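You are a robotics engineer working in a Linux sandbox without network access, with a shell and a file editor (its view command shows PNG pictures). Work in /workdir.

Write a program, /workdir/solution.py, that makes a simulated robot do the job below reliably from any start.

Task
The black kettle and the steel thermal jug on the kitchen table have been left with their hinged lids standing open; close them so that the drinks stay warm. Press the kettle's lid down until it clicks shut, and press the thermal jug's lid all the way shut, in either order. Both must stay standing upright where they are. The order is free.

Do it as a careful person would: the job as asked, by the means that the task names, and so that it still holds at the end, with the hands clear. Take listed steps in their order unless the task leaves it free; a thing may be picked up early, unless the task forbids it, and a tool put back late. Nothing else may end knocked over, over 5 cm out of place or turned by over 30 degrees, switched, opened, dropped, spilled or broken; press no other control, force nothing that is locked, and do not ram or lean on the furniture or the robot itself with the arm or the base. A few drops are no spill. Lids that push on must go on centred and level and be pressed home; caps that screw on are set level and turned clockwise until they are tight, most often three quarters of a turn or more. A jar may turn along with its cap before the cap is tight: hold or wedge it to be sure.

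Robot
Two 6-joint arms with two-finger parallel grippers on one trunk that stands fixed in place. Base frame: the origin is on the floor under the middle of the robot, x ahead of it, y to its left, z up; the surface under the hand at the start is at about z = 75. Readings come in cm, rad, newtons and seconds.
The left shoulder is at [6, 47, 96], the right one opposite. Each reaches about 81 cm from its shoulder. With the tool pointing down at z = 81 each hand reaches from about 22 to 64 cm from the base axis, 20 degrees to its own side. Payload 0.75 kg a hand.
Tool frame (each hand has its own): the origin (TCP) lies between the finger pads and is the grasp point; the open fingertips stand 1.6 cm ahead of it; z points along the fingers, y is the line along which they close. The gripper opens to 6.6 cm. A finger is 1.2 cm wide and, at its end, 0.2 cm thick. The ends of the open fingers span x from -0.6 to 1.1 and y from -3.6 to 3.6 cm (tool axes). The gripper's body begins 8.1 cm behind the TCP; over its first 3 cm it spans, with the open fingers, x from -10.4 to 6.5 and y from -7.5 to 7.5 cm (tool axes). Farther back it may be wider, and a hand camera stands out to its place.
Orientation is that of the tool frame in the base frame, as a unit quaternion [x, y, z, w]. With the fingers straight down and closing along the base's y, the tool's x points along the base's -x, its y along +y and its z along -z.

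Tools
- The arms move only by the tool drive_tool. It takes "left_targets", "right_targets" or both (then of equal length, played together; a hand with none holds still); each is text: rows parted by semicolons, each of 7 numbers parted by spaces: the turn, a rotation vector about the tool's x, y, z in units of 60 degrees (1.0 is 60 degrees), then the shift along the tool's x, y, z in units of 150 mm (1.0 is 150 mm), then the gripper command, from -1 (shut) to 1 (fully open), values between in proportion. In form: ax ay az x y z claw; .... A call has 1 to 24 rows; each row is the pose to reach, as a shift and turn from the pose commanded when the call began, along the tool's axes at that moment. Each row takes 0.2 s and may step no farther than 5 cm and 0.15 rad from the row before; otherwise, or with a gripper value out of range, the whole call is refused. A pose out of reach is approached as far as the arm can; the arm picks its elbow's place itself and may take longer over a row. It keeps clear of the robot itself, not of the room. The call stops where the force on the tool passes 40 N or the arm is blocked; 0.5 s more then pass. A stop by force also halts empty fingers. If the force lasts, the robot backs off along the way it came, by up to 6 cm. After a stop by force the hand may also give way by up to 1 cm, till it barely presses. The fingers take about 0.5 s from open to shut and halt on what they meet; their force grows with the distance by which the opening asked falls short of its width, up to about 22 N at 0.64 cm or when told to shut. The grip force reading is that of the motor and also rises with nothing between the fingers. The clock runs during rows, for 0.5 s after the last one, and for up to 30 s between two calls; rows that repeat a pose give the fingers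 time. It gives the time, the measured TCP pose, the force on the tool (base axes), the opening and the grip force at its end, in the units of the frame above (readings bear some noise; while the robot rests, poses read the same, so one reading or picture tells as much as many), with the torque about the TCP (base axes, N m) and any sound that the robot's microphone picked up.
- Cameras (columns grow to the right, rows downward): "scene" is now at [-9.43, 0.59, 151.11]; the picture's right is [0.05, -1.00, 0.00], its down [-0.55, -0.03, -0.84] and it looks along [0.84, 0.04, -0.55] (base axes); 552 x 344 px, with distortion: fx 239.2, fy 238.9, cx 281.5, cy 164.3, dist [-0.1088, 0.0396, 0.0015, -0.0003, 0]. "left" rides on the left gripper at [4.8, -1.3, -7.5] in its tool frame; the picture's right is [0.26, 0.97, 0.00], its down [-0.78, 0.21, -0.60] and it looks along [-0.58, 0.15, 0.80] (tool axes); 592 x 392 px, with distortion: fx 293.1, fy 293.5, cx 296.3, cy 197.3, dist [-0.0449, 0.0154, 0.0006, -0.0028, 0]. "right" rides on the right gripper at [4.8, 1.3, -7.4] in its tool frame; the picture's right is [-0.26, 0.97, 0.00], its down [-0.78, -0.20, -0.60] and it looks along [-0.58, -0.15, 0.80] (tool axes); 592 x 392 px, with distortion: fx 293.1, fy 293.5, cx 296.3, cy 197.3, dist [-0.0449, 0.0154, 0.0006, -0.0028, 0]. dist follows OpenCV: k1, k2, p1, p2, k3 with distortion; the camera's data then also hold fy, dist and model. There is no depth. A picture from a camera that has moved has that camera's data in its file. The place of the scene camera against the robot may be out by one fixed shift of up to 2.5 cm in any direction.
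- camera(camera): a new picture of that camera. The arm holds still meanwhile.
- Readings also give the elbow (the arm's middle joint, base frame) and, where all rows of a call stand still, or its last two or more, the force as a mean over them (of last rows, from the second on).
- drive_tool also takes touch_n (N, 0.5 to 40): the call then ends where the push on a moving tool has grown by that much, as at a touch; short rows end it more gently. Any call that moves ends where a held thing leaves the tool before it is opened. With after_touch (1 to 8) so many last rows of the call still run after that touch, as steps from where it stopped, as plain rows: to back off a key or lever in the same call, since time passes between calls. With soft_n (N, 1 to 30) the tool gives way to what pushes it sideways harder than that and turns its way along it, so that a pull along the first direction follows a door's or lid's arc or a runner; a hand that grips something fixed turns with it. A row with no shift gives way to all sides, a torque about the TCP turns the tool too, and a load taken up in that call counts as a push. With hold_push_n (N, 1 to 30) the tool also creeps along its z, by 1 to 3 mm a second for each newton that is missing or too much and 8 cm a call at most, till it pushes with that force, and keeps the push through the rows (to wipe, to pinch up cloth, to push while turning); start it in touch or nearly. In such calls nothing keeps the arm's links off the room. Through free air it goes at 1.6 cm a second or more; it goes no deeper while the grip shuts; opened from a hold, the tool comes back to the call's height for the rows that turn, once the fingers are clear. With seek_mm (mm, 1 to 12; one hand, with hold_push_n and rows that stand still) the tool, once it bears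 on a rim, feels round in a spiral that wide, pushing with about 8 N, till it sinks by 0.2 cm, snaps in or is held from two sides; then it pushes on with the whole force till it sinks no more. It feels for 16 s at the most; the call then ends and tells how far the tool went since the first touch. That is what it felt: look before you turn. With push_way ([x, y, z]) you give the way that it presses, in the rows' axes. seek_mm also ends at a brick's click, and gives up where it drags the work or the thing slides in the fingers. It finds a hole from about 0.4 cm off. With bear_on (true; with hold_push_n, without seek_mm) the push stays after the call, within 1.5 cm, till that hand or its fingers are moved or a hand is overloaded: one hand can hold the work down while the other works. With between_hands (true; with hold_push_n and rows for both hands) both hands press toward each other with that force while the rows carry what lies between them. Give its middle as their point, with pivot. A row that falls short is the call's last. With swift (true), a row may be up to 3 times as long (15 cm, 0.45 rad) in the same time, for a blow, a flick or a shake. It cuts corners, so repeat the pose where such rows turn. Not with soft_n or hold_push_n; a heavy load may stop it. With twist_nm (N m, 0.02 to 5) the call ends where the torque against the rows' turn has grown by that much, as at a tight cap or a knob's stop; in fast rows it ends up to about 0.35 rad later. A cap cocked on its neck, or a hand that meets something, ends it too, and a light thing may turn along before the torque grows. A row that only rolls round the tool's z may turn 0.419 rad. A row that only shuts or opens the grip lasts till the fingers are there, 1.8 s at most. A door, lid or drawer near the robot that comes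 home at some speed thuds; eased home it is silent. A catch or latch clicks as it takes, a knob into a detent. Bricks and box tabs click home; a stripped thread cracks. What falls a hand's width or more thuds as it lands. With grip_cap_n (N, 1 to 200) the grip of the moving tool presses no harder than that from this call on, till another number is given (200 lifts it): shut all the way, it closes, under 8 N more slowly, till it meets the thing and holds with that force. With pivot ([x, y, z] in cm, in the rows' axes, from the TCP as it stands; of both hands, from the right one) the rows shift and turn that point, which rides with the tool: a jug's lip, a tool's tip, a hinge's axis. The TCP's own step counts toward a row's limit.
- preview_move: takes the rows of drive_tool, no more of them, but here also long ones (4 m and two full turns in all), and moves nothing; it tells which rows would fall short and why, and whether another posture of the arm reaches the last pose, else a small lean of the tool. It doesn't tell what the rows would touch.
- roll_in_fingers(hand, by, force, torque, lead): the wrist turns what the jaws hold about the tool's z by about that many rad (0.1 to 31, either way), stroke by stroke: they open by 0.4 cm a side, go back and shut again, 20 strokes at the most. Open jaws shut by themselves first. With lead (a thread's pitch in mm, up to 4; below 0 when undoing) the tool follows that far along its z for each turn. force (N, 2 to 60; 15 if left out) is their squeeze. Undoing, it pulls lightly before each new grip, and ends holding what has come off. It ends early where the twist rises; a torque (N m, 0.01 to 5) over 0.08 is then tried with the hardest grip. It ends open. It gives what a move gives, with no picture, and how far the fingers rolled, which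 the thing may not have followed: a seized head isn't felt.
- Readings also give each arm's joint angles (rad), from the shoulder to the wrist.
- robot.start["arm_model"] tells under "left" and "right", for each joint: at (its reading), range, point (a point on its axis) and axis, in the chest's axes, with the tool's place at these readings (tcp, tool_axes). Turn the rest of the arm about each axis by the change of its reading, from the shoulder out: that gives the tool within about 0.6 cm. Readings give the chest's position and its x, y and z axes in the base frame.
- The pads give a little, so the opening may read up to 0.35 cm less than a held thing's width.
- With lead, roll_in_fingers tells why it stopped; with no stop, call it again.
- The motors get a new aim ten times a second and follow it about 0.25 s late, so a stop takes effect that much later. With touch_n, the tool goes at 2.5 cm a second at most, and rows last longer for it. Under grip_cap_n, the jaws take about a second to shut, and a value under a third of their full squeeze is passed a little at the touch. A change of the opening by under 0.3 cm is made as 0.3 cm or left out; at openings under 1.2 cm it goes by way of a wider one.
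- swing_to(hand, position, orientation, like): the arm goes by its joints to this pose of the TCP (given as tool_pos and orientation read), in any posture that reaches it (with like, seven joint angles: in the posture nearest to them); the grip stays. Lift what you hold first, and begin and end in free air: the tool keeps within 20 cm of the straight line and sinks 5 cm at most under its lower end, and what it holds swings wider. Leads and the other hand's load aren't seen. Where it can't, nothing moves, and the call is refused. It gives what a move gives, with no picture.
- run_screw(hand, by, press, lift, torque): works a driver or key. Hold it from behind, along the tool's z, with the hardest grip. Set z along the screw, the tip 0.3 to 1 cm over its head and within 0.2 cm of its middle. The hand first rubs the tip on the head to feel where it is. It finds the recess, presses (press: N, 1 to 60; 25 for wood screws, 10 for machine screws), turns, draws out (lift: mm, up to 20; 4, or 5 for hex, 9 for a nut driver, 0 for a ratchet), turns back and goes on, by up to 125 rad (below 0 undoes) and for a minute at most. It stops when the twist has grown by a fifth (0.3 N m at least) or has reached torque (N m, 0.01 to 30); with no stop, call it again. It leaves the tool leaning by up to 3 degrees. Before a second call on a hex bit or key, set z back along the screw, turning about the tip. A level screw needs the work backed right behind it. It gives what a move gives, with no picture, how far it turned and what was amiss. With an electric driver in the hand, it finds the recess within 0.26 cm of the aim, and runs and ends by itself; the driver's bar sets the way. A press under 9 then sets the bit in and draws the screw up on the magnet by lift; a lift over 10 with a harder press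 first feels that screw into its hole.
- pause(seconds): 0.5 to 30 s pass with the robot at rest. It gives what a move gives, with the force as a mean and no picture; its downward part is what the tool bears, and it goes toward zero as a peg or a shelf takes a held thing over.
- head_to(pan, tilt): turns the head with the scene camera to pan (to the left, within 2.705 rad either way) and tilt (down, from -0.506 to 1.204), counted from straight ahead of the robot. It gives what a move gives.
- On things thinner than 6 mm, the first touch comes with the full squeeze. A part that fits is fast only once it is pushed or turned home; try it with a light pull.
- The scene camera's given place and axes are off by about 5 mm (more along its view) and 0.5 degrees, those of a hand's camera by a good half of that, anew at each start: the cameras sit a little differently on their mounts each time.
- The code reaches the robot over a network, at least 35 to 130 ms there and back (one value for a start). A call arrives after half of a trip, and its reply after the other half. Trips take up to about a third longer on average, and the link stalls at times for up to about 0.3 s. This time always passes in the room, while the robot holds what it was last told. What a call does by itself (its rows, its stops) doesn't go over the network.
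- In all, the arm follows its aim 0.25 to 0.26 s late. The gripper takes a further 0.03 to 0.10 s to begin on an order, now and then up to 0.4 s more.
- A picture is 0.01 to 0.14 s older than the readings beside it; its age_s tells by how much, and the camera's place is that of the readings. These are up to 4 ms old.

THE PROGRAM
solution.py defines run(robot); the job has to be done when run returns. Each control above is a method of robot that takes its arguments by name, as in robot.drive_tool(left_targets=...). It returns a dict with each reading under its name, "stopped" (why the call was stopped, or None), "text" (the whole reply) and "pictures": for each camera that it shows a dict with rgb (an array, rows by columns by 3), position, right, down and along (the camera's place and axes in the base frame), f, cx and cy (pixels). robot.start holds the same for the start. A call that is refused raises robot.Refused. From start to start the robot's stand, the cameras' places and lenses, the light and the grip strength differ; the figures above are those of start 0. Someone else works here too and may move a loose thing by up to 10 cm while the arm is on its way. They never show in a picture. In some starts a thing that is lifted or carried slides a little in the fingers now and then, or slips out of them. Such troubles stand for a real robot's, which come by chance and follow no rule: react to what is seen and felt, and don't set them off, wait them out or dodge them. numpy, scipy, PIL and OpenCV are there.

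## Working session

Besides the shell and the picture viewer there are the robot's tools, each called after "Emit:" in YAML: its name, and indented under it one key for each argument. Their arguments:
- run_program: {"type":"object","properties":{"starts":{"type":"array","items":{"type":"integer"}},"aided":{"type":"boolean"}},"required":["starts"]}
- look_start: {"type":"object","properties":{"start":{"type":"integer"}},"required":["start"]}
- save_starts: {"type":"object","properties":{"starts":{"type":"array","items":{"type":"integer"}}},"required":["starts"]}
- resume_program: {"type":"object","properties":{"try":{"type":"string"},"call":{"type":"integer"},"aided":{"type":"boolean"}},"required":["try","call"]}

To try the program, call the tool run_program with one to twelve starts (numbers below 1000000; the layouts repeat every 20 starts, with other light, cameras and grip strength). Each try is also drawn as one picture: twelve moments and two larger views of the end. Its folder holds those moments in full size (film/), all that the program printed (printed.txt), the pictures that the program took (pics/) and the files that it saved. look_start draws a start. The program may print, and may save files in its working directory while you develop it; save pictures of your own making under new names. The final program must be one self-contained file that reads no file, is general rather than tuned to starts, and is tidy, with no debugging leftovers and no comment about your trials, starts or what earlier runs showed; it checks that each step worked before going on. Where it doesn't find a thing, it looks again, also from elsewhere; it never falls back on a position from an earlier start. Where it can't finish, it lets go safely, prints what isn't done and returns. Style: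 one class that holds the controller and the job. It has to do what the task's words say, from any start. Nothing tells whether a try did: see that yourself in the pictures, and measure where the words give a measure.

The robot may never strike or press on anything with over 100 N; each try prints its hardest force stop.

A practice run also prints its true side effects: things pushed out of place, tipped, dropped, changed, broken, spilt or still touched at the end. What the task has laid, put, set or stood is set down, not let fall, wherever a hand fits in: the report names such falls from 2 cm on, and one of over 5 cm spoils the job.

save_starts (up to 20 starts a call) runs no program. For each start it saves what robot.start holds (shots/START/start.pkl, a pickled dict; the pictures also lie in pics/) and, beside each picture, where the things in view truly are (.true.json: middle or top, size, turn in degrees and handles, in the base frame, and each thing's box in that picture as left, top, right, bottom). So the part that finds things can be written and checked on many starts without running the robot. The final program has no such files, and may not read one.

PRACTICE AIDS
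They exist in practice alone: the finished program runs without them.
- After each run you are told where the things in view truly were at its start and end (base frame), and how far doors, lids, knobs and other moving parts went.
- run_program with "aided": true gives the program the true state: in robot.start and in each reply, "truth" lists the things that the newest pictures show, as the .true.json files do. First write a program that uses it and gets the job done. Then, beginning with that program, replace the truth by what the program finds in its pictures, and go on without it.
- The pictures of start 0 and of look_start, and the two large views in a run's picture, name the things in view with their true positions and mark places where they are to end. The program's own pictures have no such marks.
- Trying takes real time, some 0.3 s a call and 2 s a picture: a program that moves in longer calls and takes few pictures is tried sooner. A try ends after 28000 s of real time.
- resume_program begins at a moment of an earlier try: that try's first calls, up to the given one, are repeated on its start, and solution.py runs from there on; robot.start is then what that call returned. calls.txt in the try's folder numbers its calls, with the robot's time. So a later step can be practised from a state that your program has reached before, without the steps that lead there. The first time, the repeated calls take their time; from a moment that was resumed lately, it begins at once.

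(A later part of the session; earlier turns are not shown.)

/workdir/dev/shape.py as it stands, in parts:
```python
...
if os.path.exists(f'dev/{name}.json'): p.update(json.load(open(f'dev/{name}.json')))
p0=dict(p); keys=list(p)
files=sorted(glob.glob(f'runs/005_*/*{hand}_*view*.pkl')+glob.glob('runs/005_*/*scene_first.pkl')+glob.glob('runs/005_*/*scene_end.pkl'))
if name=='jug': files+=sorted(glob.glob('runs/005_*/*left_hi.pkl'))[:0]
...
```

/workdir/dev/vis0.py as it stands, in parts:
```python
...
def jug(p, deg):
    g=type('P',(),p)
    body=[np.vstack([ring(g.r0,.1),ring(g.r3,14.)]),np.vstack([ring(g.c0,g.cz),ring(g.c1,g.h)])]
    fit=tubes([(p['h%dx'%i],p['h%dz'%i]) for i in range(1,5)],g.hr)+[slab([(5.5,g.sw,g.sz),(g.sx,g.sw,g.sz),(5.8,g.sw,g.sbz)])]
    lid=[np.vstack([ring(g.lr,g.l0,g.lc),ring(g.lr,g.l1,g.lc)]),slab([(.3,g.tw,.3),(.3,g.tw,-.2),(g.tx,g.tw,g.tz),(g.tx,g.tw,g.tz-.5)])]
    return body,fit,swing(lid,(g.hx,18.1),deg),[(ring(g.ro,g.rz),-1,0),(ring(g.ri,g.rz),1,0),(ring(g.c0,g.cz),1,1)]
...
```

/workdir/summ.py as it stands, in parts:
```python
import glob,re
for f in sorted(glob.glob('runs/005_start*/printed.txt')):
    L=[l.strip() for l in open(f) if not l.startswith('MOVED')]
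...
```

View /workdir/pics/s.png

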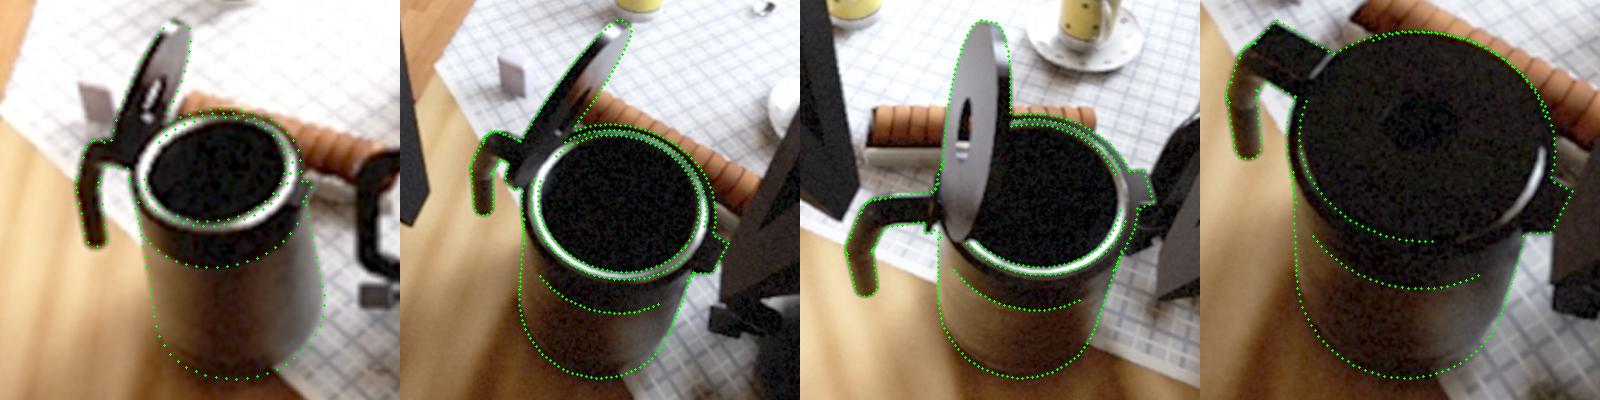

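```bash
cd /workdir; python3 - <<'E'
import json
p=json.load(open('dev/jug.json')); p.update(hx=-5.76,lc=5.7,l0=-.5,l1=0.05); json.dump(p,open('dev/jug.json','w'))
s=open('dev/shape.py').read().replace("keys=list(p)","keys=[k for k in p if k!='hx']"); open('dev/shape.py','w').write(s)
E
OMP_NUM_THREADS=1 python3 dev/shape.py jug | head -3
cat > solution.py <<'E'
"""Shut the hinged lids of the kettle and of the thermal jug.

Each vessel is found by matching the outline of a simple solid model to the edges in a
picture: roughly with the scene camera, then closely with the camera of the hand that will
do the work.  That hand leads the lid round its hinge with two fingertips and presses it home.

Lengths are in cm.  A vessel's own frame stands on the table under its axis, with x toward
the spout; the hinge lies on the other side, along y.
"""
from types import SimpleNamespace

import cv2
import numpy as np
from scipy.ndimage import map_coordinates, maximum_filter
from scipy.spatial.transform import Rotation

UP = np.array([0.0, 0.0, 1.0])
TABLE_Z = 75.0
SEARCH_X, SEARCH_Y = (20.0, 80.0), (-50.0, 50.0)
HEAD_POSES = ((0.0, 0.85), (0.35, 0.8), (-0.35, 0.8), (0.0, 0.6))    # pan, tilt
SIDE = {"left": 1.0, "right": -1.0}
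PARK = np.array([28.0, 36.0, 114.0])     # of the left hand; the right one mirrors it
CLEAR_Z = 112.0                          # the tool passes over open lids at this height
FINGERTIP = 1.6                          # ahead of the TCP
FULL_OPENING = 6.6
MAX_ROWS = 24
MIN_SUPPORT = 0.5                        # share of an outline that must lie on edges
SHUT_ANGLE = 6.0                         # degrees; a lid seen flatter than this is down
MOVED = 1.5                              # a vessel seen this far off has been moved
ATTEMPTS = 5

# The open fingers as the right hand's camera sees them, in units of the focal length.
FINGERS = (((1.1, 0.7), (0.77, 0.7), (0.37, 0.0), (0.27, -0.33), (1.1, -0.22)),
           ((-0.41, 0.7), (-1.1, 0.7), (-1.1, 0.22), (-0.33, -0.18), (-0.26, -0.04)))


# ---------------------------------------------------------------- the vessels' shapes

def turn(vector):
    return Rotation.from_rotvec(vector).as_matrix()


def ring(radius, z, x=0.0, count=48):
    angle = np.linspace(0, 2 * np.pi, count, endpoint=False)
    return np.column_stack([x + radius * np.cos(angle), radius * np.sin(angle), np.full(count, z)])


def lathe(*profile, x=0.0, count=48):
    """A round solid from (radius, z) pairs."""
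    return np.vstack([ring(radius, z, x, count) for radius, z in profile])


def slab(half_width, *corners):
    """A prism from (x, z) corners."""
    return np.array([[x, side * half_width, z] for x, z in corners for side in (-1, 1)])


def tube(radius, *path):
    """Rounded rods along (x, z) points."""
    ball = lathe(*[(radius * np.cos(a), radius * np.sin(a)) for a in np.linspace(-1.3, 1.3, 5)], count=12)
    return [np.vstack([ball + [x, 0, z] for x, z in ends]) for ends in zip(path, path[1:])]


# body, fittings and lid are lists of convex solids; the lid's are given shut, from the hinge.
# bands are circles on the body: (points, 1 if lighter outside else -1, seen from one side only).
# The fingertips meet the lid `reach` from the hinge, `opening` apart, and press with `forces`.
KETTLE = SimpleNamespace(
    name="kettle",
    body=[lathe((7.45, 0.5), (7.45, 1.4), (6.25, 20.1))],
    fittings=[slab(1.3, (5.5, 19.95), (8.15, 19.95), (6.2, 16.1)),
              slab(1.1, (-9.4, 2.0), (-9.4, 2.7), (-12.1, 2.0), (-12.1, 2.7)),
              *tube(0.88, (-6.1, 18.9), (-10.5, 18.4), (-11.4, 16.0), (-11.5, 7.4), (-10.3, 6.2), (-7.0, 4.6))],
    lid=[np.minimum(lathe((6.1, -0.65), (6.1, 0.45), x=6.7), [10.6, np.inf, np.inf]),
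         lathe((1.2, 1.9), (1.2, 2.4), x=8.3, count=16),
         lathe((0.5, 0.5), (0.5, 1.9), x=8.3, count=8)],
    bands=[],
    hinge=np.array([-6.75, 0.0, 20.3]), open_angle=82.0, lid_top=0.6,
    reach=8.2, opening=6.6, latches=True, forces=(5, 7, 9, 11, 13, 15, 18, 21, 24, 27))

JUG = SimpleNamespace(
    name="thermal jug",
    body=[lathe((7.25, 0.1), (6.27, 14.0)), lathe((6.3, 13.8), (6.27, 17.5))],
    fittings=[slab(1.2, (5.5, 17.15), (7.25, 17.15), (5.8, 15.25)),
              *tube(0.92, (-5.9, 16.6), (-10.1, 16.0), (-12.1, 11.5), (-12.85, 4.7))],
    lid=[lathe((5.56, -0.5), (5.56, 0.05), x=5.72),
         slab(1.0, (0.3, 0.3), (0.3, -0.2), (-3.4, 0.65), (-3.4, 0.15))],
    bands=[(ring(5.63, 17.65), -1, False), (ring(5.18, 17.65), 1, False), (ring(6.3, 13.8), 1, True)],
    hinge=np.array([-5.76, 0.0, 18.1]), open_angle=75.0, lid_top=0.1,
    reach=8.2, opening=4.6, latches=False, forces=(4, 7, 10, 13, 16))

VESSELS = (KETTLE, JUG)


def lid_turn(angle):
    return turn([0.0, -np.radians(angle), 0.0])


def solids(vessel, lid_angle):
    """All of a vessel's solids; with no lid angle, its round body alone."""
    if lid_angle is None:
        return vessel.body
    swing = lid_turn(lid_angle)
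    return vessel.body + vessel.fittings + [part @ swing.T + vessel.hinge for part in vessel.lid]


# ---------------------------------------------------------------- seeing
# A state is x, y, z and yaw of a vessel, then the rotation vector by which the camera's
# true attitude differs from the one that is read.

def make_view(picture, hand=None, tcp=None):
    """A picture, prepared for matching.  A hand's camera errs by a turn about its TCP."""
    grey = picture["rgb"].astype(np.float32).mean(axis=2)
    blind = np.zeros(grey.shape, np.uint8)
    if hand:
        for finger in FINGERS:
            corners = np.array(finger) * [-SIDE[hand] * picture["f"], picture["f"]] + [picture["cx"], picture["cy"]]
            cv2.fillPoly(blind, [corners.astype(np.int32)], 1)
        blind = cv2.dilate(blind, np.ones((15, 15), np.uint8))
    blind[:2] = blind[-2:] = blind[:, :2] = blind[:, -2:] = 1
    tone, soft = (np.sqrt(cv2.GaussianBlur(grey, (0, 0), blur) + 8) for blur in (0.9, 2.0))
    return SimpleNamespace(
        picture=picture, tone=tone, blind=blind > 0,
        slope=np.stack(np.gradient(soft)[::-1], axis=-1) * (blind == 0)[..., None],
        pivot=np.array(tcp if hand else picture["position"], float))


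def project(view, points):
    picture = view.picture
    local = (points - picture["position"]) @ np.array([picture["right"], picture["down"], picture["along"]]).T
    x, y = (np.clip(local[..., k] / np.maximum(local[..., 2], 0.1), -2, 2) for k in (0, 1))
    k1, k2, p1, p2, k3 = picture["dist"]
    r2 = x * x + y * y
    radial = 1 + r2 * (k1 + r2 * (k2 + r2 * k3))
    column = picture["f"] * (x * radial + 2 * p1 * x * y + p2 * (r2 + 2 * x * x)) + picture["cx"]
    row = picture["fy"] * (y * radial + p1 * (r2 + 2 * y * y) + 2 * p2 * x * y) + picture["cy"]
    return np.stack([column, row], axis=-1)


def place(view, points, state):
    """Points of a vessel, where the camera as it is read would have them."""
    world = points @ turn(state[3] * UP).T + state[:3]
    return (world - view.pivot) @ turn(state[4:]) + view.pivot


def lookup(image, pixels):
    index = np.clip(np.rint(pixels), 0, np.array(image.shape[1::-1]) - 1).astype(int)
    return image[index[..., 1], index[..., 0]]


def trace(view, points, state, gap):
    """A convex solid's outline: its corners, and evenly spaced points, pixels and normals."""
    pixels = project(view, place(view, points, state))
    hull = cv2.convexHull(pixels.astype(np.float32), returnPoints=False)[:, 0]
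    corners, following = pixels[hull], np.roll(hull, -1)
    sides = pixels[following] - corners
    lengths = np.linalg.norm(sides, axis=1) + 1e-9
    starts = np.r_[0, np.cumsum(lengths)]
    stations = np.arange(gap / 2, starts[-1], gap)
    k = np.searchsorted(starts, stations) - 1
    share = ((stations - starts[k]) / lengths[k])[:, None]
    return SimpleNamespace(
        corners=corners, sides=sides, pixels=corners[k] + share * sides[k],
        points=(1 - share) * points[hull[k]] + share * points[following[k]],
        normals=sides[k][:, ::-1] * [1, -1] / lengths[k, None])


def uncovered(pixels, traces):
    free = np.ones(len(pixels), bool)
    for other in traces:
        offset = pixels[:, None] - other.corners
        free &= (other.sides[:, 0] * offset[..., 1] <= other.sides[:, 1] * offset[..., 0]).any(axis=1)
    return free


def outline(view, vessel, state, lid_angle, gap=3.0):
    """Points on the vessel's visible edges, and for each the picture's way to its lighter side."""
    traces = [trace(view, solid, state, gap) for solid in solids(vessel, lid_angle)]
    points, normals = [], []
    for own in traces:
        seen = uncovered(own.pixels + 1.5 * own.normals, [other for other in traces if other is not own])
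        points.append(own.points[seen])
        normals.append(own.normals[seen])
    for circle, lighter, one_sided in vessel.bands:
        band = trace(view, circle, state, gap)
        seen = uncovered(band.pixels, traces[len(vessel.body):])
        if one_sided:
            eye = turn(-state[3] * UP) @ (view.picture["position"] - state[:3]) - band.points
            facing = (band.points * eye)[:, :2].sum(axis=1)
            seen &= facing > 0.2 * circle[0, 0] * np.linalg.norm(eye, axis=1)
        points.append(band.points[seen])
        normals.append(lighter * band.normals[seen])
    return np.vstack(points), np.vstack(normals)


def grid(xs, ys, zs=(0.0,)):
    return np.stack(np.meshgrid(xs, ys, zs, indexing="ij"), axis=-1).reshape(-1, 3)


def agreement(view, vessel, state, lid_angle, shifts):
    """How well the blurred picture bears out the outline, for each shift of the vessel."""
    points, normals = outline(view, vessel, state, lid_angle, gap=4.0)
    slope = lookup(view.slope, project(view, place(view, points, state) + shifts[:, None]))
    return np.tanh((slope * normals).sum(axis=-1) / 0.3).sum(axis=1) / max(len(points), 1)


def best_shift(view, vessel, states, lid_angles, shifts):
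    """The state and lid angle that agree best, each tried at all the shifts."""
    trials = [(agreement(view, vessel, state, angle, shifts), state, angle) for state in states for angle in lid_angles]
    scores, state, angle = max(trials, key=lambda trial: trial[0].max())
    return state + np.r_[shifts[scores.argmax()], 0, 0, 0, 0], angle


def nearest_edges(view, pixels, normals, reach):
    """For each pixel: the way along its normal to a dark-to-light edge, and how clear that is."""
    steps = np.arange(-reach - 1, reach + 1.01, 0.5)
    line = pixels[:, None] + steps[:, None] * normals[:, None]
    tone = map_coordinates(view.tone, [line[..., 1], line[..., 0]], order=1, mode="nearest")
    rise, steps = (tone[:, 4:] - tone[:, :-4]) / 2, steps[2:-2]
    k = np.clip((rise * np.exp(-0.5 * (steps / reach) ** 2)).argmax(axis=1), 1, len(steps) - 2)
    before, peak, after = (rise[np.arange(len(k)), k + d] for d in (-1, 0, 1))
    offset = steps[k] + np.clip(0.25 * (before - after) / np.minimum(before - 2 * peak + after, -1e-6), -0.5, 0.5)
    clear = np.clip((peak - 0.08) / 0.3, 0, 1) * (peak >= np.maximum(before, after))
    return offset, clear * ~lookup(view.blind, pixels)


def refine(view, vessel, state, lid_angle, prior, spread, reaches):
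    """Pull the outline onto the edges; the state keeps within about `spread` of `prior`."""
    for reach in reaches:
        points, normals = outline(view, vessel, state, lid_angle)
        pixels = project(view, place(view, points, state))
        offset, weight = nearest_edges(view, pixels, normals, reach)
        weight = weight / (1 + (2.5 * offset / reach) ** 2) / 4
        jacobian = np.column_stack([
            ((project(view, place(view, points, state + step)) - pixels) * normals).sum(axis=1) / 1e-4
            for step in 1e-4 * np.eye(7)])
        state = state + np.linalg.solve(jacobian.T @ (weight[:, None] * jacobian) + np.diag(spread ** -2),
                                        jacobian.T @ (weight * offset) + (prior - state) / spread ** 2)
    return state


def evidence(view, vessel, state, lid_angle):
    """How firmly each point of the outline that is in sight lies on an edge, from 0 to 1."""
    points, normals = outline(view, vessel, state, lid_angle, gap=2.0)
    pixels = project(view, place(view, points, state))
    offset, clear = nearest_edges(view, pixels, normals, 2.0)
    return (clear * np.exp(-0.5 * offset ** 2))[~lookup(view.blind, pixels)]


def fit(view, vessel, state, lid_angle, prior, spread, reach):
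    """Settle a nearly right state and the lid's angle in turn."""
    state = refine(view, vessel, state, lid_angle, prior, spread, np.linspace(reach, 3, 4))
    for angles in (np.linspace(0, vessel.open_angle, 16), np.arange(-4.0, 4.1)):
        if len(angles) < 16:
            angles = np.unique(np.clip(lid_angle + angles, 0, vessel.open_angle))
        lid_angle = max(angles, key=lambda angle: (evidence(view, vessel, state, angle) - 0.35).sum())
        state = refine(view, vessel, state, lid_angle, prior, spread, (3, 2.5, 2))
    marks = evidence(view, vessel, state, lid_angle)
    return SimpleNamespace(state=state, lid_angle=lid_angle, support=marks.sum() / max(len(marks), 80))


def fit_from_afar(view, vessel, state, lid_angle):
    prior = np.r_[state[:2], TABLE_Z, state[3], 0, 0, 0]
    return fit(view, vessel, state, lid_angle, prior, np.array([5, 5, 1.0, 0.3, 0.005, 0.005, 0.005]), 4)


def fit_from_near(view, vessel, rough):
    """The vessel in a hand's picture, given its rough place."""
    prior = np.r_[rough.state[:2], TABLE_Z, rough.state[3], 0, 0, 0]
    span = np.arange(-6, 6.1, 0.5)
    turned = [prior + np.r_[0, 0, 0, yaw, 0, 0, 0] for yaw in (-0.1, 0, 0.1)]
    state, lid_angle = best_shift(view, vessel, turned, {0.0, rough.lid_angle, vessel.open_angle},
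                                  grid(span, span, (-1.5, 0, 1.5)))
    return fit(view, vessel, state, lid_angle, prior, np.array([3, 3, 0.6, 0.04, 0.04, 0.04, 0.035]), 8)


def candidates(view, vessel, count=4):
    """Fits of the vessel at the places on the table that look most like its body."""
    tile = np.arange(10.0)
    scores = np.block([[agreement(view, vessel, np.r_[x + 5, y + 5, TABLE_Z, 0, 0, 0, 0], None,
                                  grid(tile - 5, tile - 5)).reshape(10, 10)
                        for y in np.arange(*SEARCH_Y, 10)] for x in np.arange(*SEARCH_X, 10)])
    peaks = np.argwhere(scores == maximum_filter(scores, size=9))
    span = np.arange(-2, 2.1, 0.5)
    for i, j in sorted(peaks, key=lambda peak: -scores[tuple(peak)])[:count]:
        turned = [np.r_[SEARCH_X[0] + i, SEARCH_Y[0] + j, TABLE_Z, yaw, 0, 0, 0]
                  for yaw in np.radians(np.arange(-180, 180, 12))]
        yield fit_from_afar(view, vessel, *best_shift(view, vessel, turned, (0.0, vessel.open_angle), grid(span, span)))


def apart(one, other):
    return np.linalg.norm(one.state[:2] - other.state[:2])


def find_vessels(view):
    """The vessels in a picture, by name.  The best match takes its place first."""
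    matches = [(vessel.name, match) for vessel in VESSELS for match in candidates(view, vessel)]
    found = {}
    for name, match in sorted(matches, key=lambda item: -item[1].support):
        if match.support >= MIN_SUPPORT and name not in found and all(apart(match, o) > 11 for o in found.values()):
            found[name] = match
    return found
E
cp solution.py dev/part1.py
cat > dev/ev.py <<'E'
import sys,time,glob,pickle,numpy as np
sys.path.insert(0,'.'); import solution as S
np.set_printoptions(precision=1,suppress=True,linewidth=170,floatmode='fixed')
def load(f):
    r=pickle.load(open(f,'rb')); cam,pic=list(r['pictures'].items())[0]
    return r,(S.make_view(pic) if cam=='scene' else S.make_view(pic,cam,r['state'][cam+'_tool_pos']))
def err(m,known,v):
    t=known['kettle lid' if v is S.KETTLE else 'jug lid']; ax=np.array(t['axis']); u=np.cross([0,0,1],ax/np.linalg.norm(ax)); p=np.array(t['pivot'])-v.hinge[0]*u
    return np.r_[m.state[:3]-[p[0],p[1],75],(np.degrees(m.state[3]-np.arctan2(u[1],u[0]))+180)%360-180,m.lid_angle-t['now'],100*m.support]
def stat(tag,E):
    E=np.array(E); print('%-22s'%tag,'mean',E.mean(0),'sd',E.std(0),'max',np.abs(E).max(0)[:5],'minsup %.0f'%E[:,5].min())
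if __name__=='__main__':
  v,hand=(S.KETTLE,'right') if sys.argv[1]=='k' else (S.JUG,'left'); R={}
  for d in sorted(glob.glob('runs/005_*')):
    for tag in ('first','end'):
        r,view=load(glob.glob(d+f'/*scene_{tag}.pkl')[0]); t=time.process_time(); c=list(S.candidates(view,v)); t=time.process_time()-t
        c.sort(key=lambda m:-m.support); good=[m for m in c if np.linalg.norm(err(m,r['known'],v)[:2])<5]; bad=[m for m in c if not any(m is g for g in good)]
        if not good: print('MISS',d,tag); continue
        R.setdefault(tag,[]).append(err(good[0],r['known'],v)); R.setdefault(tag+' false',[]).append([0,0,0,0,100*bad[0].support,100*(good[0].support-bad[0].support)])
        if tag=='first': rough=good[0]
    for f in sorted(glob.glob(d+f'/*{hand}_*view*.pkl')):
        r,view=load(f); m=S.fit_from_near(view,v,rough); R.setdefault(f.split('_',4)[-1],[]).append(err(m,r['known'],v))
    for tag in ('hi','p0','mid'):
        r,view=load(sorted(glob.glob(d+f'/*scene_{tag}.pkl'))[0 if v is S.KETTLE else -1]); m=S.fit_from_afar(view,v,rough.state,rough.lid_angle); e=err(m,r['known'],v); e[:3]=m.state[:3]-rough.state[:3]; R.setdefault('scene '+tag,[]).append(e)
  print(v.name,'t',t)
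  for k in R: stat(k,R[k])
E
export OMP_NUM_THREADS=1; (python3 dev/ev.py k > k.txt 2>&1 & python3 dev/ev.py j > j.txt 2>&1; wait); cat k.txt j.txt
```

```text
rms 0.32
r0=7.36 z0=-0.71 r1=7.00 z1=2.58 r2=6.65 z2=8.98 r3=6.24 z3=14.30 c0=6.30 cz=13.71 c1=6.28 h=17.41 h1x=-5.85 h1z=16.54 h2x=-10.17 h2z=15.83 h3x=-12.13 h3z=11.28 h4x=-12.86 h4z=4.52 hr=0.94 hx=-5.76 lc=5.68 lr=5.60 l0=-0.51 l1=0.05 ro=5.63 ri=5.18 rz=17.59 sx=7.21 sw=1.18 sz=17.15 sbz=15.16 tx=-3.54 tw=0.98 tz=0.49
_view0 [ 0.14 -0.21  0.28  0.02  0.31 -1.12  1.01] [0.41 0.59 0.26 0.19 1.98 2.12 1.45] [1.07 1.05 0.77 0.35 3.17 4.18 3.52]
kettle t 1.1985413280000046
first                  mean [  0.2   0.3  -0.8 -24.4 -35.4  57.4] sd [ 1.1  1.0  0.3 34.6 39.4  4.3] max [ 2.4  1.9  1.4 80.7 81.9] minsup 51
first false            mean [ 0.0  0.0  0.0  0.0 22.9 34.6] sd [0.0 0.0 0.0 0.0 3.2 5.5] max [ 0.0  0.0  0.0  0.0 29.1] minsup 25
end                    mean [ 0.1  0.3 -0.5  0.6 14.2 59.7] sd [ 1.1  1.0  0.3  0.4 20.7  5.1] max [ 2.4  1.9  1.1  1.7 75.1] minsup 45
end false              mean [ 0.0  0.0  0.0  0.0 22.5 37.2] sd [0.0 0.0 0.0 0.0 4.0 4.7] max [ 0.0  0.0  0.0  0.0 30.6] minsup 27
view0.pkl              mean [  0.2  -0.2  -0.3 -24.5 -81.6  40.0] sd [ 0.9  0.8  0.3 35.3  0.8  4.2] max [ 1.5  2.1  0.6 80.4 81.9] minsup 33
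view1.pkl              mean [ -0.1   0.0  -0.4 -24.6 -54.5  41.5] sd [ 0.8  0.6  0.5 35.2 38.6  5.3] max [ 2.0  1.3  1.2 82.5 81.9] minsup 33
shutview0.pkl          mean [ -0.3  -0.1   0.2 -23.8   2.9  40.0] sd [ 0.9  0.5  0.3 33.8  4.6  6.7] max [ 1.9  1.5  0.6 77.7 16.4] minsup 27
scene hi               mean [  0.0  -0.0  -0.0 -24.3 -43.0  56.3] sd [ 0.0  0.0  0.0 34.6 39.2  5.4] max [ 0.1  0.1  0.1 82.0 81.9] minsup 46
scene p0               mean [ -0.0  -0.0   0.0 -24.3 -42.7  54.1] sd [ 0.1  0.1  0.1 34.7 37.7  4.7] max [ 0.2  0.1  0.4 80.2 81.9] minsup 47
scene mid              mean [ -0.1   0.0   0.2 -23.4   5.3  53.7] sd [ 0.1  0.0  0.1 33.7  7.1  6.9] max [ 0.3  0.1  0.7 76.9 16.7] minsup 42
thermal jug t 1.271621192000005
first                  mean [ -0.5   0.2  -0.2 -13.2 -44.9  41.9] sd [ 1.2  0.9  0.2 17.3 33.6  7.7] max [ 1.9  1.8  0.6 40.3 75.0] minsup 28
first false            mean [ 0.0  0.0  0.0  0.0 31.0 10.9] sd [0.0 0.0 0.0 0.0 3.3 8.5] max [ 0.0  0.0  0.0  0.0 37.5] minsup -3
end                    mean [-0.4  0.2 -0.2  0.0  3.2 46.6] sd [1.2 1.0 0.2 0.5 3.6 2.6] max [ 2.0  1.8  0.6  0.8 14.0] minsup 42
end false              mean [ 0.0  0.0  0.0  0.0 26.7 19.9] sd [0.0 0.0 0.0 0.0 1.9 2.7] max [ 0.0  0.0  0.0  0.0 30.3] minsup 14
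view0.pkl              mean [  0.2  -0.4   0.3 -13.5 -18.9  48.0] sd [ 0.7  0.6  0.5 16.1 30.9 11.3] max [ 1.8  1.5  1.3 39.0 74.0] minsup 28
view1.pkl              mean [  0.1  -0.3   0.1 -13.9 -29.8  43.3] sd [ 0.3  0.6  0.3 17.0 32.2  9.9] max [ 0.5  1.3  0.6 42.0 74.0] minsup 29
shutview0.pkl          mean [ -0.3   0.5   0.2 -13.5   1.4  32.1] sd [ 1.0  1.4  0.5 16.7  0.9 13.0] max [ 1.8  3.0  1.0 40.9  3.0] minsup 9
scene hi               mean [  0.0   0.0   0.1 -13.7 -32.3  43.6] sd [ 0.2  0.1  0.2 17.4 33.1  7.1] max [ 0.5  0.2  0.6 41.6 75.0] minsup 27
scene p0               mean [  0.0  -0.0   0.1 -13.5 -33.9  44.2] sd [ 0.1  0.1  0.2 17.2 34.4  6.2] max [ 0.3  0.1  0.6 40.9 75.0] minsup 32
scene mid              mean [  0.0   0.0   0.1 -14.1 -15.7  42.8] sd [ 0.2  0.1  0.3 17.6 20.7  7.5] max [ 0.6  0.2  0.8 41.2 49.2] minsup 31
```

```bash
cd /workdir; cat > dev/show.py <<'E'
import sys; sys.path.insert(0,'dev'); from ev import *
import cv2
def draw(view,v,m,size=400,flip=False):
    P,N=S.outline(view,v,m.state,m.lid_angle,2.); q=S.project(view,S.place(view,P,m.state)); d,w=S.nearest_edges(view,q,N,2.); e=w*np.exp(-.5*d*d); bl=S.lookup(view.blind,q)
    c=(q.min(0)+q.max(0))/2; r=(q.max(0)-q.min(0)).max()/2*1.2; k=size/2/r*(-1 if flip else 1)
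    M=np.array([[k,0,size/2-k*c[0]],[0,k,size/2-k*c[1]]]); im=cv2.warpAffine((255*(view.picture['rgb']/255.)**.55).astype(np.uint8),M,(size,size),flags=cv2.INTER_CUBIC)
    for p,a,b in zip(q@M[:,:2].T+M[:,2],e,bl): cv2.circle(im,(int(round(p[0])),int(round(p[1]))),1,(0,0,255) if b else (int(255*(1-a)),int(255*a),0),-1)
    cv2.putText(im,'%.2f lid %.0f'%(m.support,m.lid_angle),(5,15),0,.5,(0,255,255),1)
    return im
if __name__=='__main__':
    ims=[]; d='runs/005_start'+sys.argv[1]
    for v,hand in ((S.KETTLE,'right'),(S.JUG,'left')):
        r,view=load(glob.glob(d+'/*scene_first.pkl')[0]); m=max(S.candidates(view,v),key=lambda m:m.support); ims.append(draw(view,v,m)); print(err(m,r['known'],v))
        r,view=load(glob.glob(d+f'/*{hand}_view0.pkl')[0]); m=S.fit_from_near(view,v,m); ims.append(draw(view,v,m,flip=True)); print(err(m,r['known'],v))
    cv2.imwrite('pics/s.png',np.hstack(ims)[...,::-1])
E
python3 dev/show.py 11
```

```text
[ 0.0  0.9 -1.0 -0.6  0.1 60.4]
[  1.5  -2.1  -0.2  -2.1 -78.9  38.2]
[-0.4  0.7 -0.6 -0.4  0.0 50.9]
[-0.1 -1.1  0.2 -1.2  0.0 53.9]
```

View /workdir/pics/s.png

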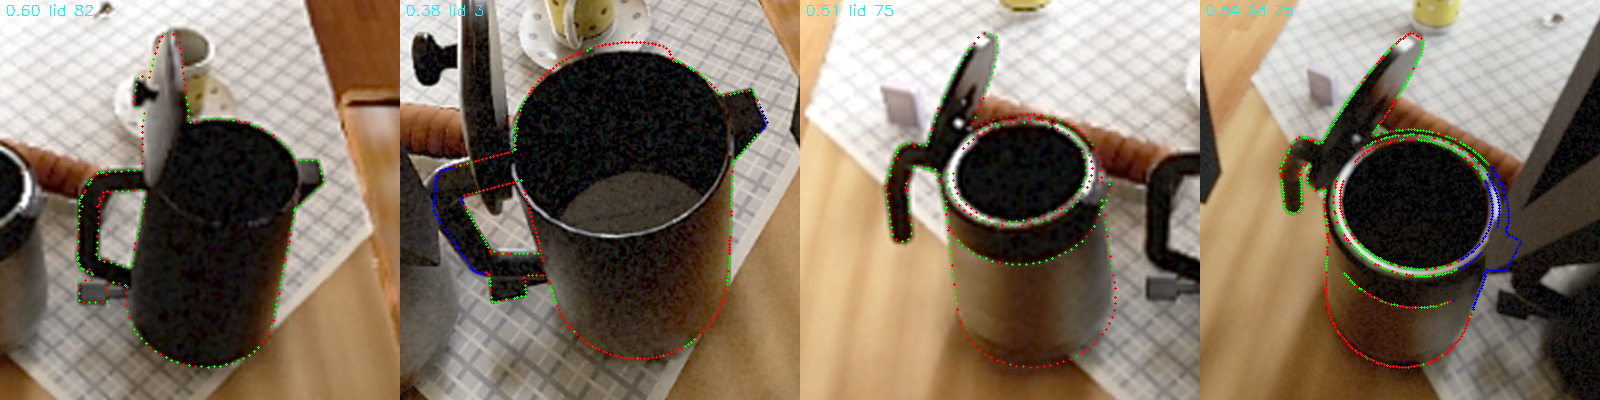

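```bash
cd /workdir; python3 - <<'E'
s=open('solution.py').read()
a=s.index("    rise, steps = (tone[:, 4:]"); b=s.index("def refine")
s=s[:a]+'''    rise, steps = (tone[:, 4:] - tone[:, :-4]) / 2, steps[3:-3]
    before, peak, after = rise[:, :-2], rise[:, 1:-1], rise[:, 2:]
    crest = peak * (peak >= np.maximum(before, after))
    best = np.arange(len(pixels)), (crest * np.exp(-0.5 * (steps / reach) ** 2)).argmax(axis=1)
    bend = np.minimum(before - 2 * peak + after, -1e-6)
    offset = (steps + np.clip(0.25 * (before - after) / bend, -0.5, 0.5))[best]
    return offset, np.clip((crest[best] - 0.06) / 0.25, 0, 1) * ~lookup(view.blind, pixels)


'''+s[b:]
s=s.replace("return np.tanh((slope * normals).sum(axis=-1) / 0.3).sum(axis=1) / max(len(points), 1)","return (np.tanh((slope * normals).sum(axis=-1) / 0.3) - 0.2).sum(axis=1)")
open('solution.py','w').write(s)
E
export OMP_NUM_THREADS=1; (python3 dev/ev.py k > k.txt 2>&1 & python3 dev/ev.py j > j.txt 2>&1; wait); cat k.txt j.txt
```

```text
kettle t 1.2686732090000064
first                  mean [  0.2   0.3  -0.8  -0.2 -28.1  80.4] sd [ 1.1  1.0  0.4  0.2 38.2  2.5] max [ 2.5  2.0  1.6  0.6 81.9] minsup 74
first false            mean [ 0.0  0.0  0.0  0.0 43.2 37.2] sd [0.0 0.0 0.0 0.0 3.7 4.4] max [ 0.0  0.0  0.0  0.0 52.3] minsup 27
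end                    mean [ 0.2  0.2 -0.6  0.4 20.0 78.6] sd [ 1.1  1.0  0.4  0.3 29.8  2.8] max [ 2.4  1.8  1.4  1.2 82.0] minsup 74
end false              mean [ 0.0  0.0  0.0  0.0 42.3 36.3] sd [0.0 0.0 0.0 0.0 2.9 2.4] max [ 0.0  0.0  0.0  0.0 49.3] minsup 32
view0.pkl              mean [  0.1  -0.2  -0.1   0.1 -48.1  63.8] sd [ 0.8  0.8  0.6  1.2 39.9  8.8] max [ 1.5  2.6  1.3  2.3 81.9] minsup 49
view1.pkl              mean [-0.0 -0.0 -0.1  0.1  0.1 65.6] sd [0.5 0.7 0.5 1.0 0.0 6.6] max [1.0 2.0 1.3 1.5 0.1] minsup 53
shutview0.pkl          mean [ 0.0 -0.1  0.1 -0.3  6.6 59.1] sd [ 1.0  0.9  0.5  1.0 10.8  5.9] max [ 2.4  2.4  0.9  2.3 39.3] minsup 49
scene hi               mean [  0.0  -0.0  -0.0  -0.2 -35.4  79.7] sd [ 0.0  0.0  0.1  0.3 39.5  1.8] max [ 0.1  0.1  0.2  0.6 81.9] minsup 76
scene p0               mean [  0.0  -0.0  -0.1  -0.2 -68.4  79.0] sd [ 0.0  0.0  0.1  0.3 30.2  1.7] max [ 0.1  0.1  0.2  0.8 81.9] minsup 76
scene mid              mean [-0.1  0.0  0.2  0.2 20.2 76.7] sd [ 0.0  0.0  0.1  0.3 30.2  2.2] max [ 0.1  0.1  0.2  0.8 77.3] minsup 74
thermal jug t 1.206901754999997
first                  mean [-0.2  0.2 -0.3  0.2 -0.1 66.1] sd [1.1 1.0 0.3 0.4 0.3 2.9] max [2.0 1.7 1.0 0.7 1.0] minsup 61
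first false            mean [ 0.0  0.0  0.0  0.0 45.0 21.1] sd [0.0 0.0 0.0 0.0 2.7 3.8] max [ 0.0  0.0  0.0  0.0 47.5] minsup 14
end                    mean [-0.4  0.2 -0.2 -0.1  3.1 64.3] sd [1.2 1.0 0.3 0.5 1.9 3.0] max [1.9 1.8 0.9 1.1 7.0] minsup 59
end false              mean [ 0.0  0.0  0.0  0.0 41.9 22.4] sd [0.0 0.0 0.0 0.0 2.7 3.6] max [ 0.0  0.0  0.0  0.0 46.8] minsup 16
view0.pkl              mean [ 0.2 -0.3  0.4 -0.4  0.0 75.4] sd [0.4 0.6 0.3 0.9 0.0 0.9] max [1.3 1.1 1.0 1.9 0.0] minsup 74
view1.pkl              mean [ 0.1 -0.2  0.2 -0.2 -0.1 70.9] sd [0.3 0.5 0.3 0.9 0.3 3.1] max [0.6 1.1 0.6 1.7 1.0] minsup 65
shutview0.pkl          mean [-0.1 -0.1  0.2 -0.3  1.7 62.0] sd [0.5 0.6 0.4 1.0 0.5 2.9] max [1.0 1.1 0.8 1.9 2.0] minsup 56
scene hi               mean [-0.0 -0.0  0.0  0.2 -0.1 65.8] sd [0.0 0.0 0.0 0.4 0.3 3.2] max [0.1 0.0 0.1 0.7 1.0] minsup 61
scene p0               mean [-0.0 -0.0  0.0  0.3  0.0 65.5] sd [0.0 0.0 0.0 0.4 0.0 3.1] max [0.0 0.1 0.1 0.7 0.0] minsup 61
scene mid              mean [-0.1  0.0  0.0 -0.1  0.5 64.9] sd [0.0 0.0 0.0 0.3 1.3 2.6] max [0.1 0.1 0.1 0.6 3.0] minsup 61
```

```bash
cd /workdir; cat > dev/show2.py <<'E'
import sys; sys.path.insert(0,'dev'); from show import *
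ims=[]; v=S.KETTLE
for n in sys.argv[1:]:
    d='runs/005_start'+n
    r,view=load(glob.glob(d+'/*scene_first.pkl')[0]); m0=max(S.candidates(view,v),key=lambda m:m.support)
    for tag in ('view0','shutview0'):
        r,view=load(glob.glob(d+f'/*right_{tag}.pkl')[0]); m=S.fit_from_near(view,v,m0); print(n,tag,err(m,r['known'],v),np.degrees(m.state[4:]))
        a=r['known']['kettle lid']['now']; m.state=S.refine(view,v,m.state,a,np.r_[m0.state[:2],75,m0.state[3],0,0,0],np.array([3, 3, 0.6, 0.02, 0.04, 0.04, 0.035]),(8,6,4,3,2,2)); m.lid_angle=a
        print('    ',err(m,r['known'],v),np.degrees(m.state[4:]),np.array([(S.evidence(view,v,m.state,a)-.35).sum() for a in (0,3,6,10,20,40,60,78,82)]))
        ims.append(draw(view,v,m,flip=True,size=330))
cv2.imwrite('pics/s.png',np.vstack([np.hstack(ims[0::2]),np.hstack(ims[1::2])])[...,::-1])
E
python3 dev/show2.py 11 0 3 5 7
```

```text
11 view0 [  1.4  -2.6  -0.3  -1.9 -81.9  48.8] [ 1.1 -2.3  1.6]
     [ 1.6 -1.8  0.1 -1.1  0.0 48.8] [ 2.6 -2.9  2.8] [47.9 41.2 37.3 32.2 32.6 41.0 39.9 49.4 40.7]
11 shutview0 [ 0.3 -2.4 -0.0 -0.9  0.0 49.1] [ 1.5 -0.5  1.1]
     [ 1.0 -1.2  0.3 -0.7  0.0 49.1] [ 3.5 -2.2  3.1] [73.7 58.2 56.9 56.4 52.8 45.1 37.0  7.9  4.9]
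0 view0 [ -0.6  -0.5  -0.2   0.3 -81.9  57.2] [-0.5 -1.4 -0.6]
     [-0.2  0.1  0.5 -0.6  0.0 57.2] [ 0.1 -2.7  0.0] [ 46.7  48.8  46.8  46.3  48.1  57.2  65.8  68.2 129.3]
0 shutview0 [-0.4 -0.1  0.4 -1.2  2.5 63.5] [-0.0 -2.3 -0.5]
     [-0.4 -0.0  0.5 -1.5  0.0 63.5] [ 0.1 -2.4 -0.6] [71.1 73.9 66.6 59.5 61.6 58.6 43.8 42.3 41.5]
3 view0 [-0.3  0.2  0.4 -0.7 -2.9 65.0] [-1.3 -1.8  0.4]
     [-0.1  0.2  0.5 -0.5  0.0 65.0] [-1.4 -2.4  0.9] [44.8 46.4 45.9 48.4 53.7 57.2 58.9 77.8 82.4]
3 shutview0 [ 0.6 -0.4  0.4 -1.1  2.5 64.3] [-2.2 -3.3  0.4]
     [ 0.7 -0.3  0.6 -1.0  0.0 64.3] [-2.1 -3.5  0.8] [75.4 74.8 71.0 61.7 63.6 63.1 49.0 47.5 46.7]
5 view0 [ 0.7 -0.1  0.7 -0.2  0.1 75.6] [1.1 0.1 0.3]
     [ 0.6 -0.1  0.7 -0.1  0.0 75.6] [1.2 0.2 0.4] [ 42.0  40.3  41.0  43.2  41.5  53.9  48.7  57.3 130.5]
5 shutview0 [ 0.3 -0.2  0.6  0.2  2.0 60.4] [ 1.1  0.6 -0.0]
     [ 0.3 -0.2  0.7  0.0  0.0 60.4] [ 1.2  0.6 -0.0] [57.6 61.4 58.9 50.4 51.3 38.7 24.6 21.3 22.7]
7 view0 [ -0.1  -0.3   0.3  -0.5 -81.9  64.0] [-3.3 -3.9  0.5]
     [-0.3  0.1  0.7 -0.2  0.0 64.0] [-2.9 -3.7  1.0] [ 65.1  66.9  64.5  63.7  70.6  76.0  74.5  85.1 125.8]
7 shutview0 [-2.4  1.4  0.3 -2.3  2.0 51.8] [-0.9 -0.3  1.8]
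     [-2.0  1.1  0.4 -0.7  0.0 51.8] [-1.6 -0.9  2.4] [ 46.2  24.6  32.7  12.1  16.9  22.8  -0.0 -10.3  -9.2]
```

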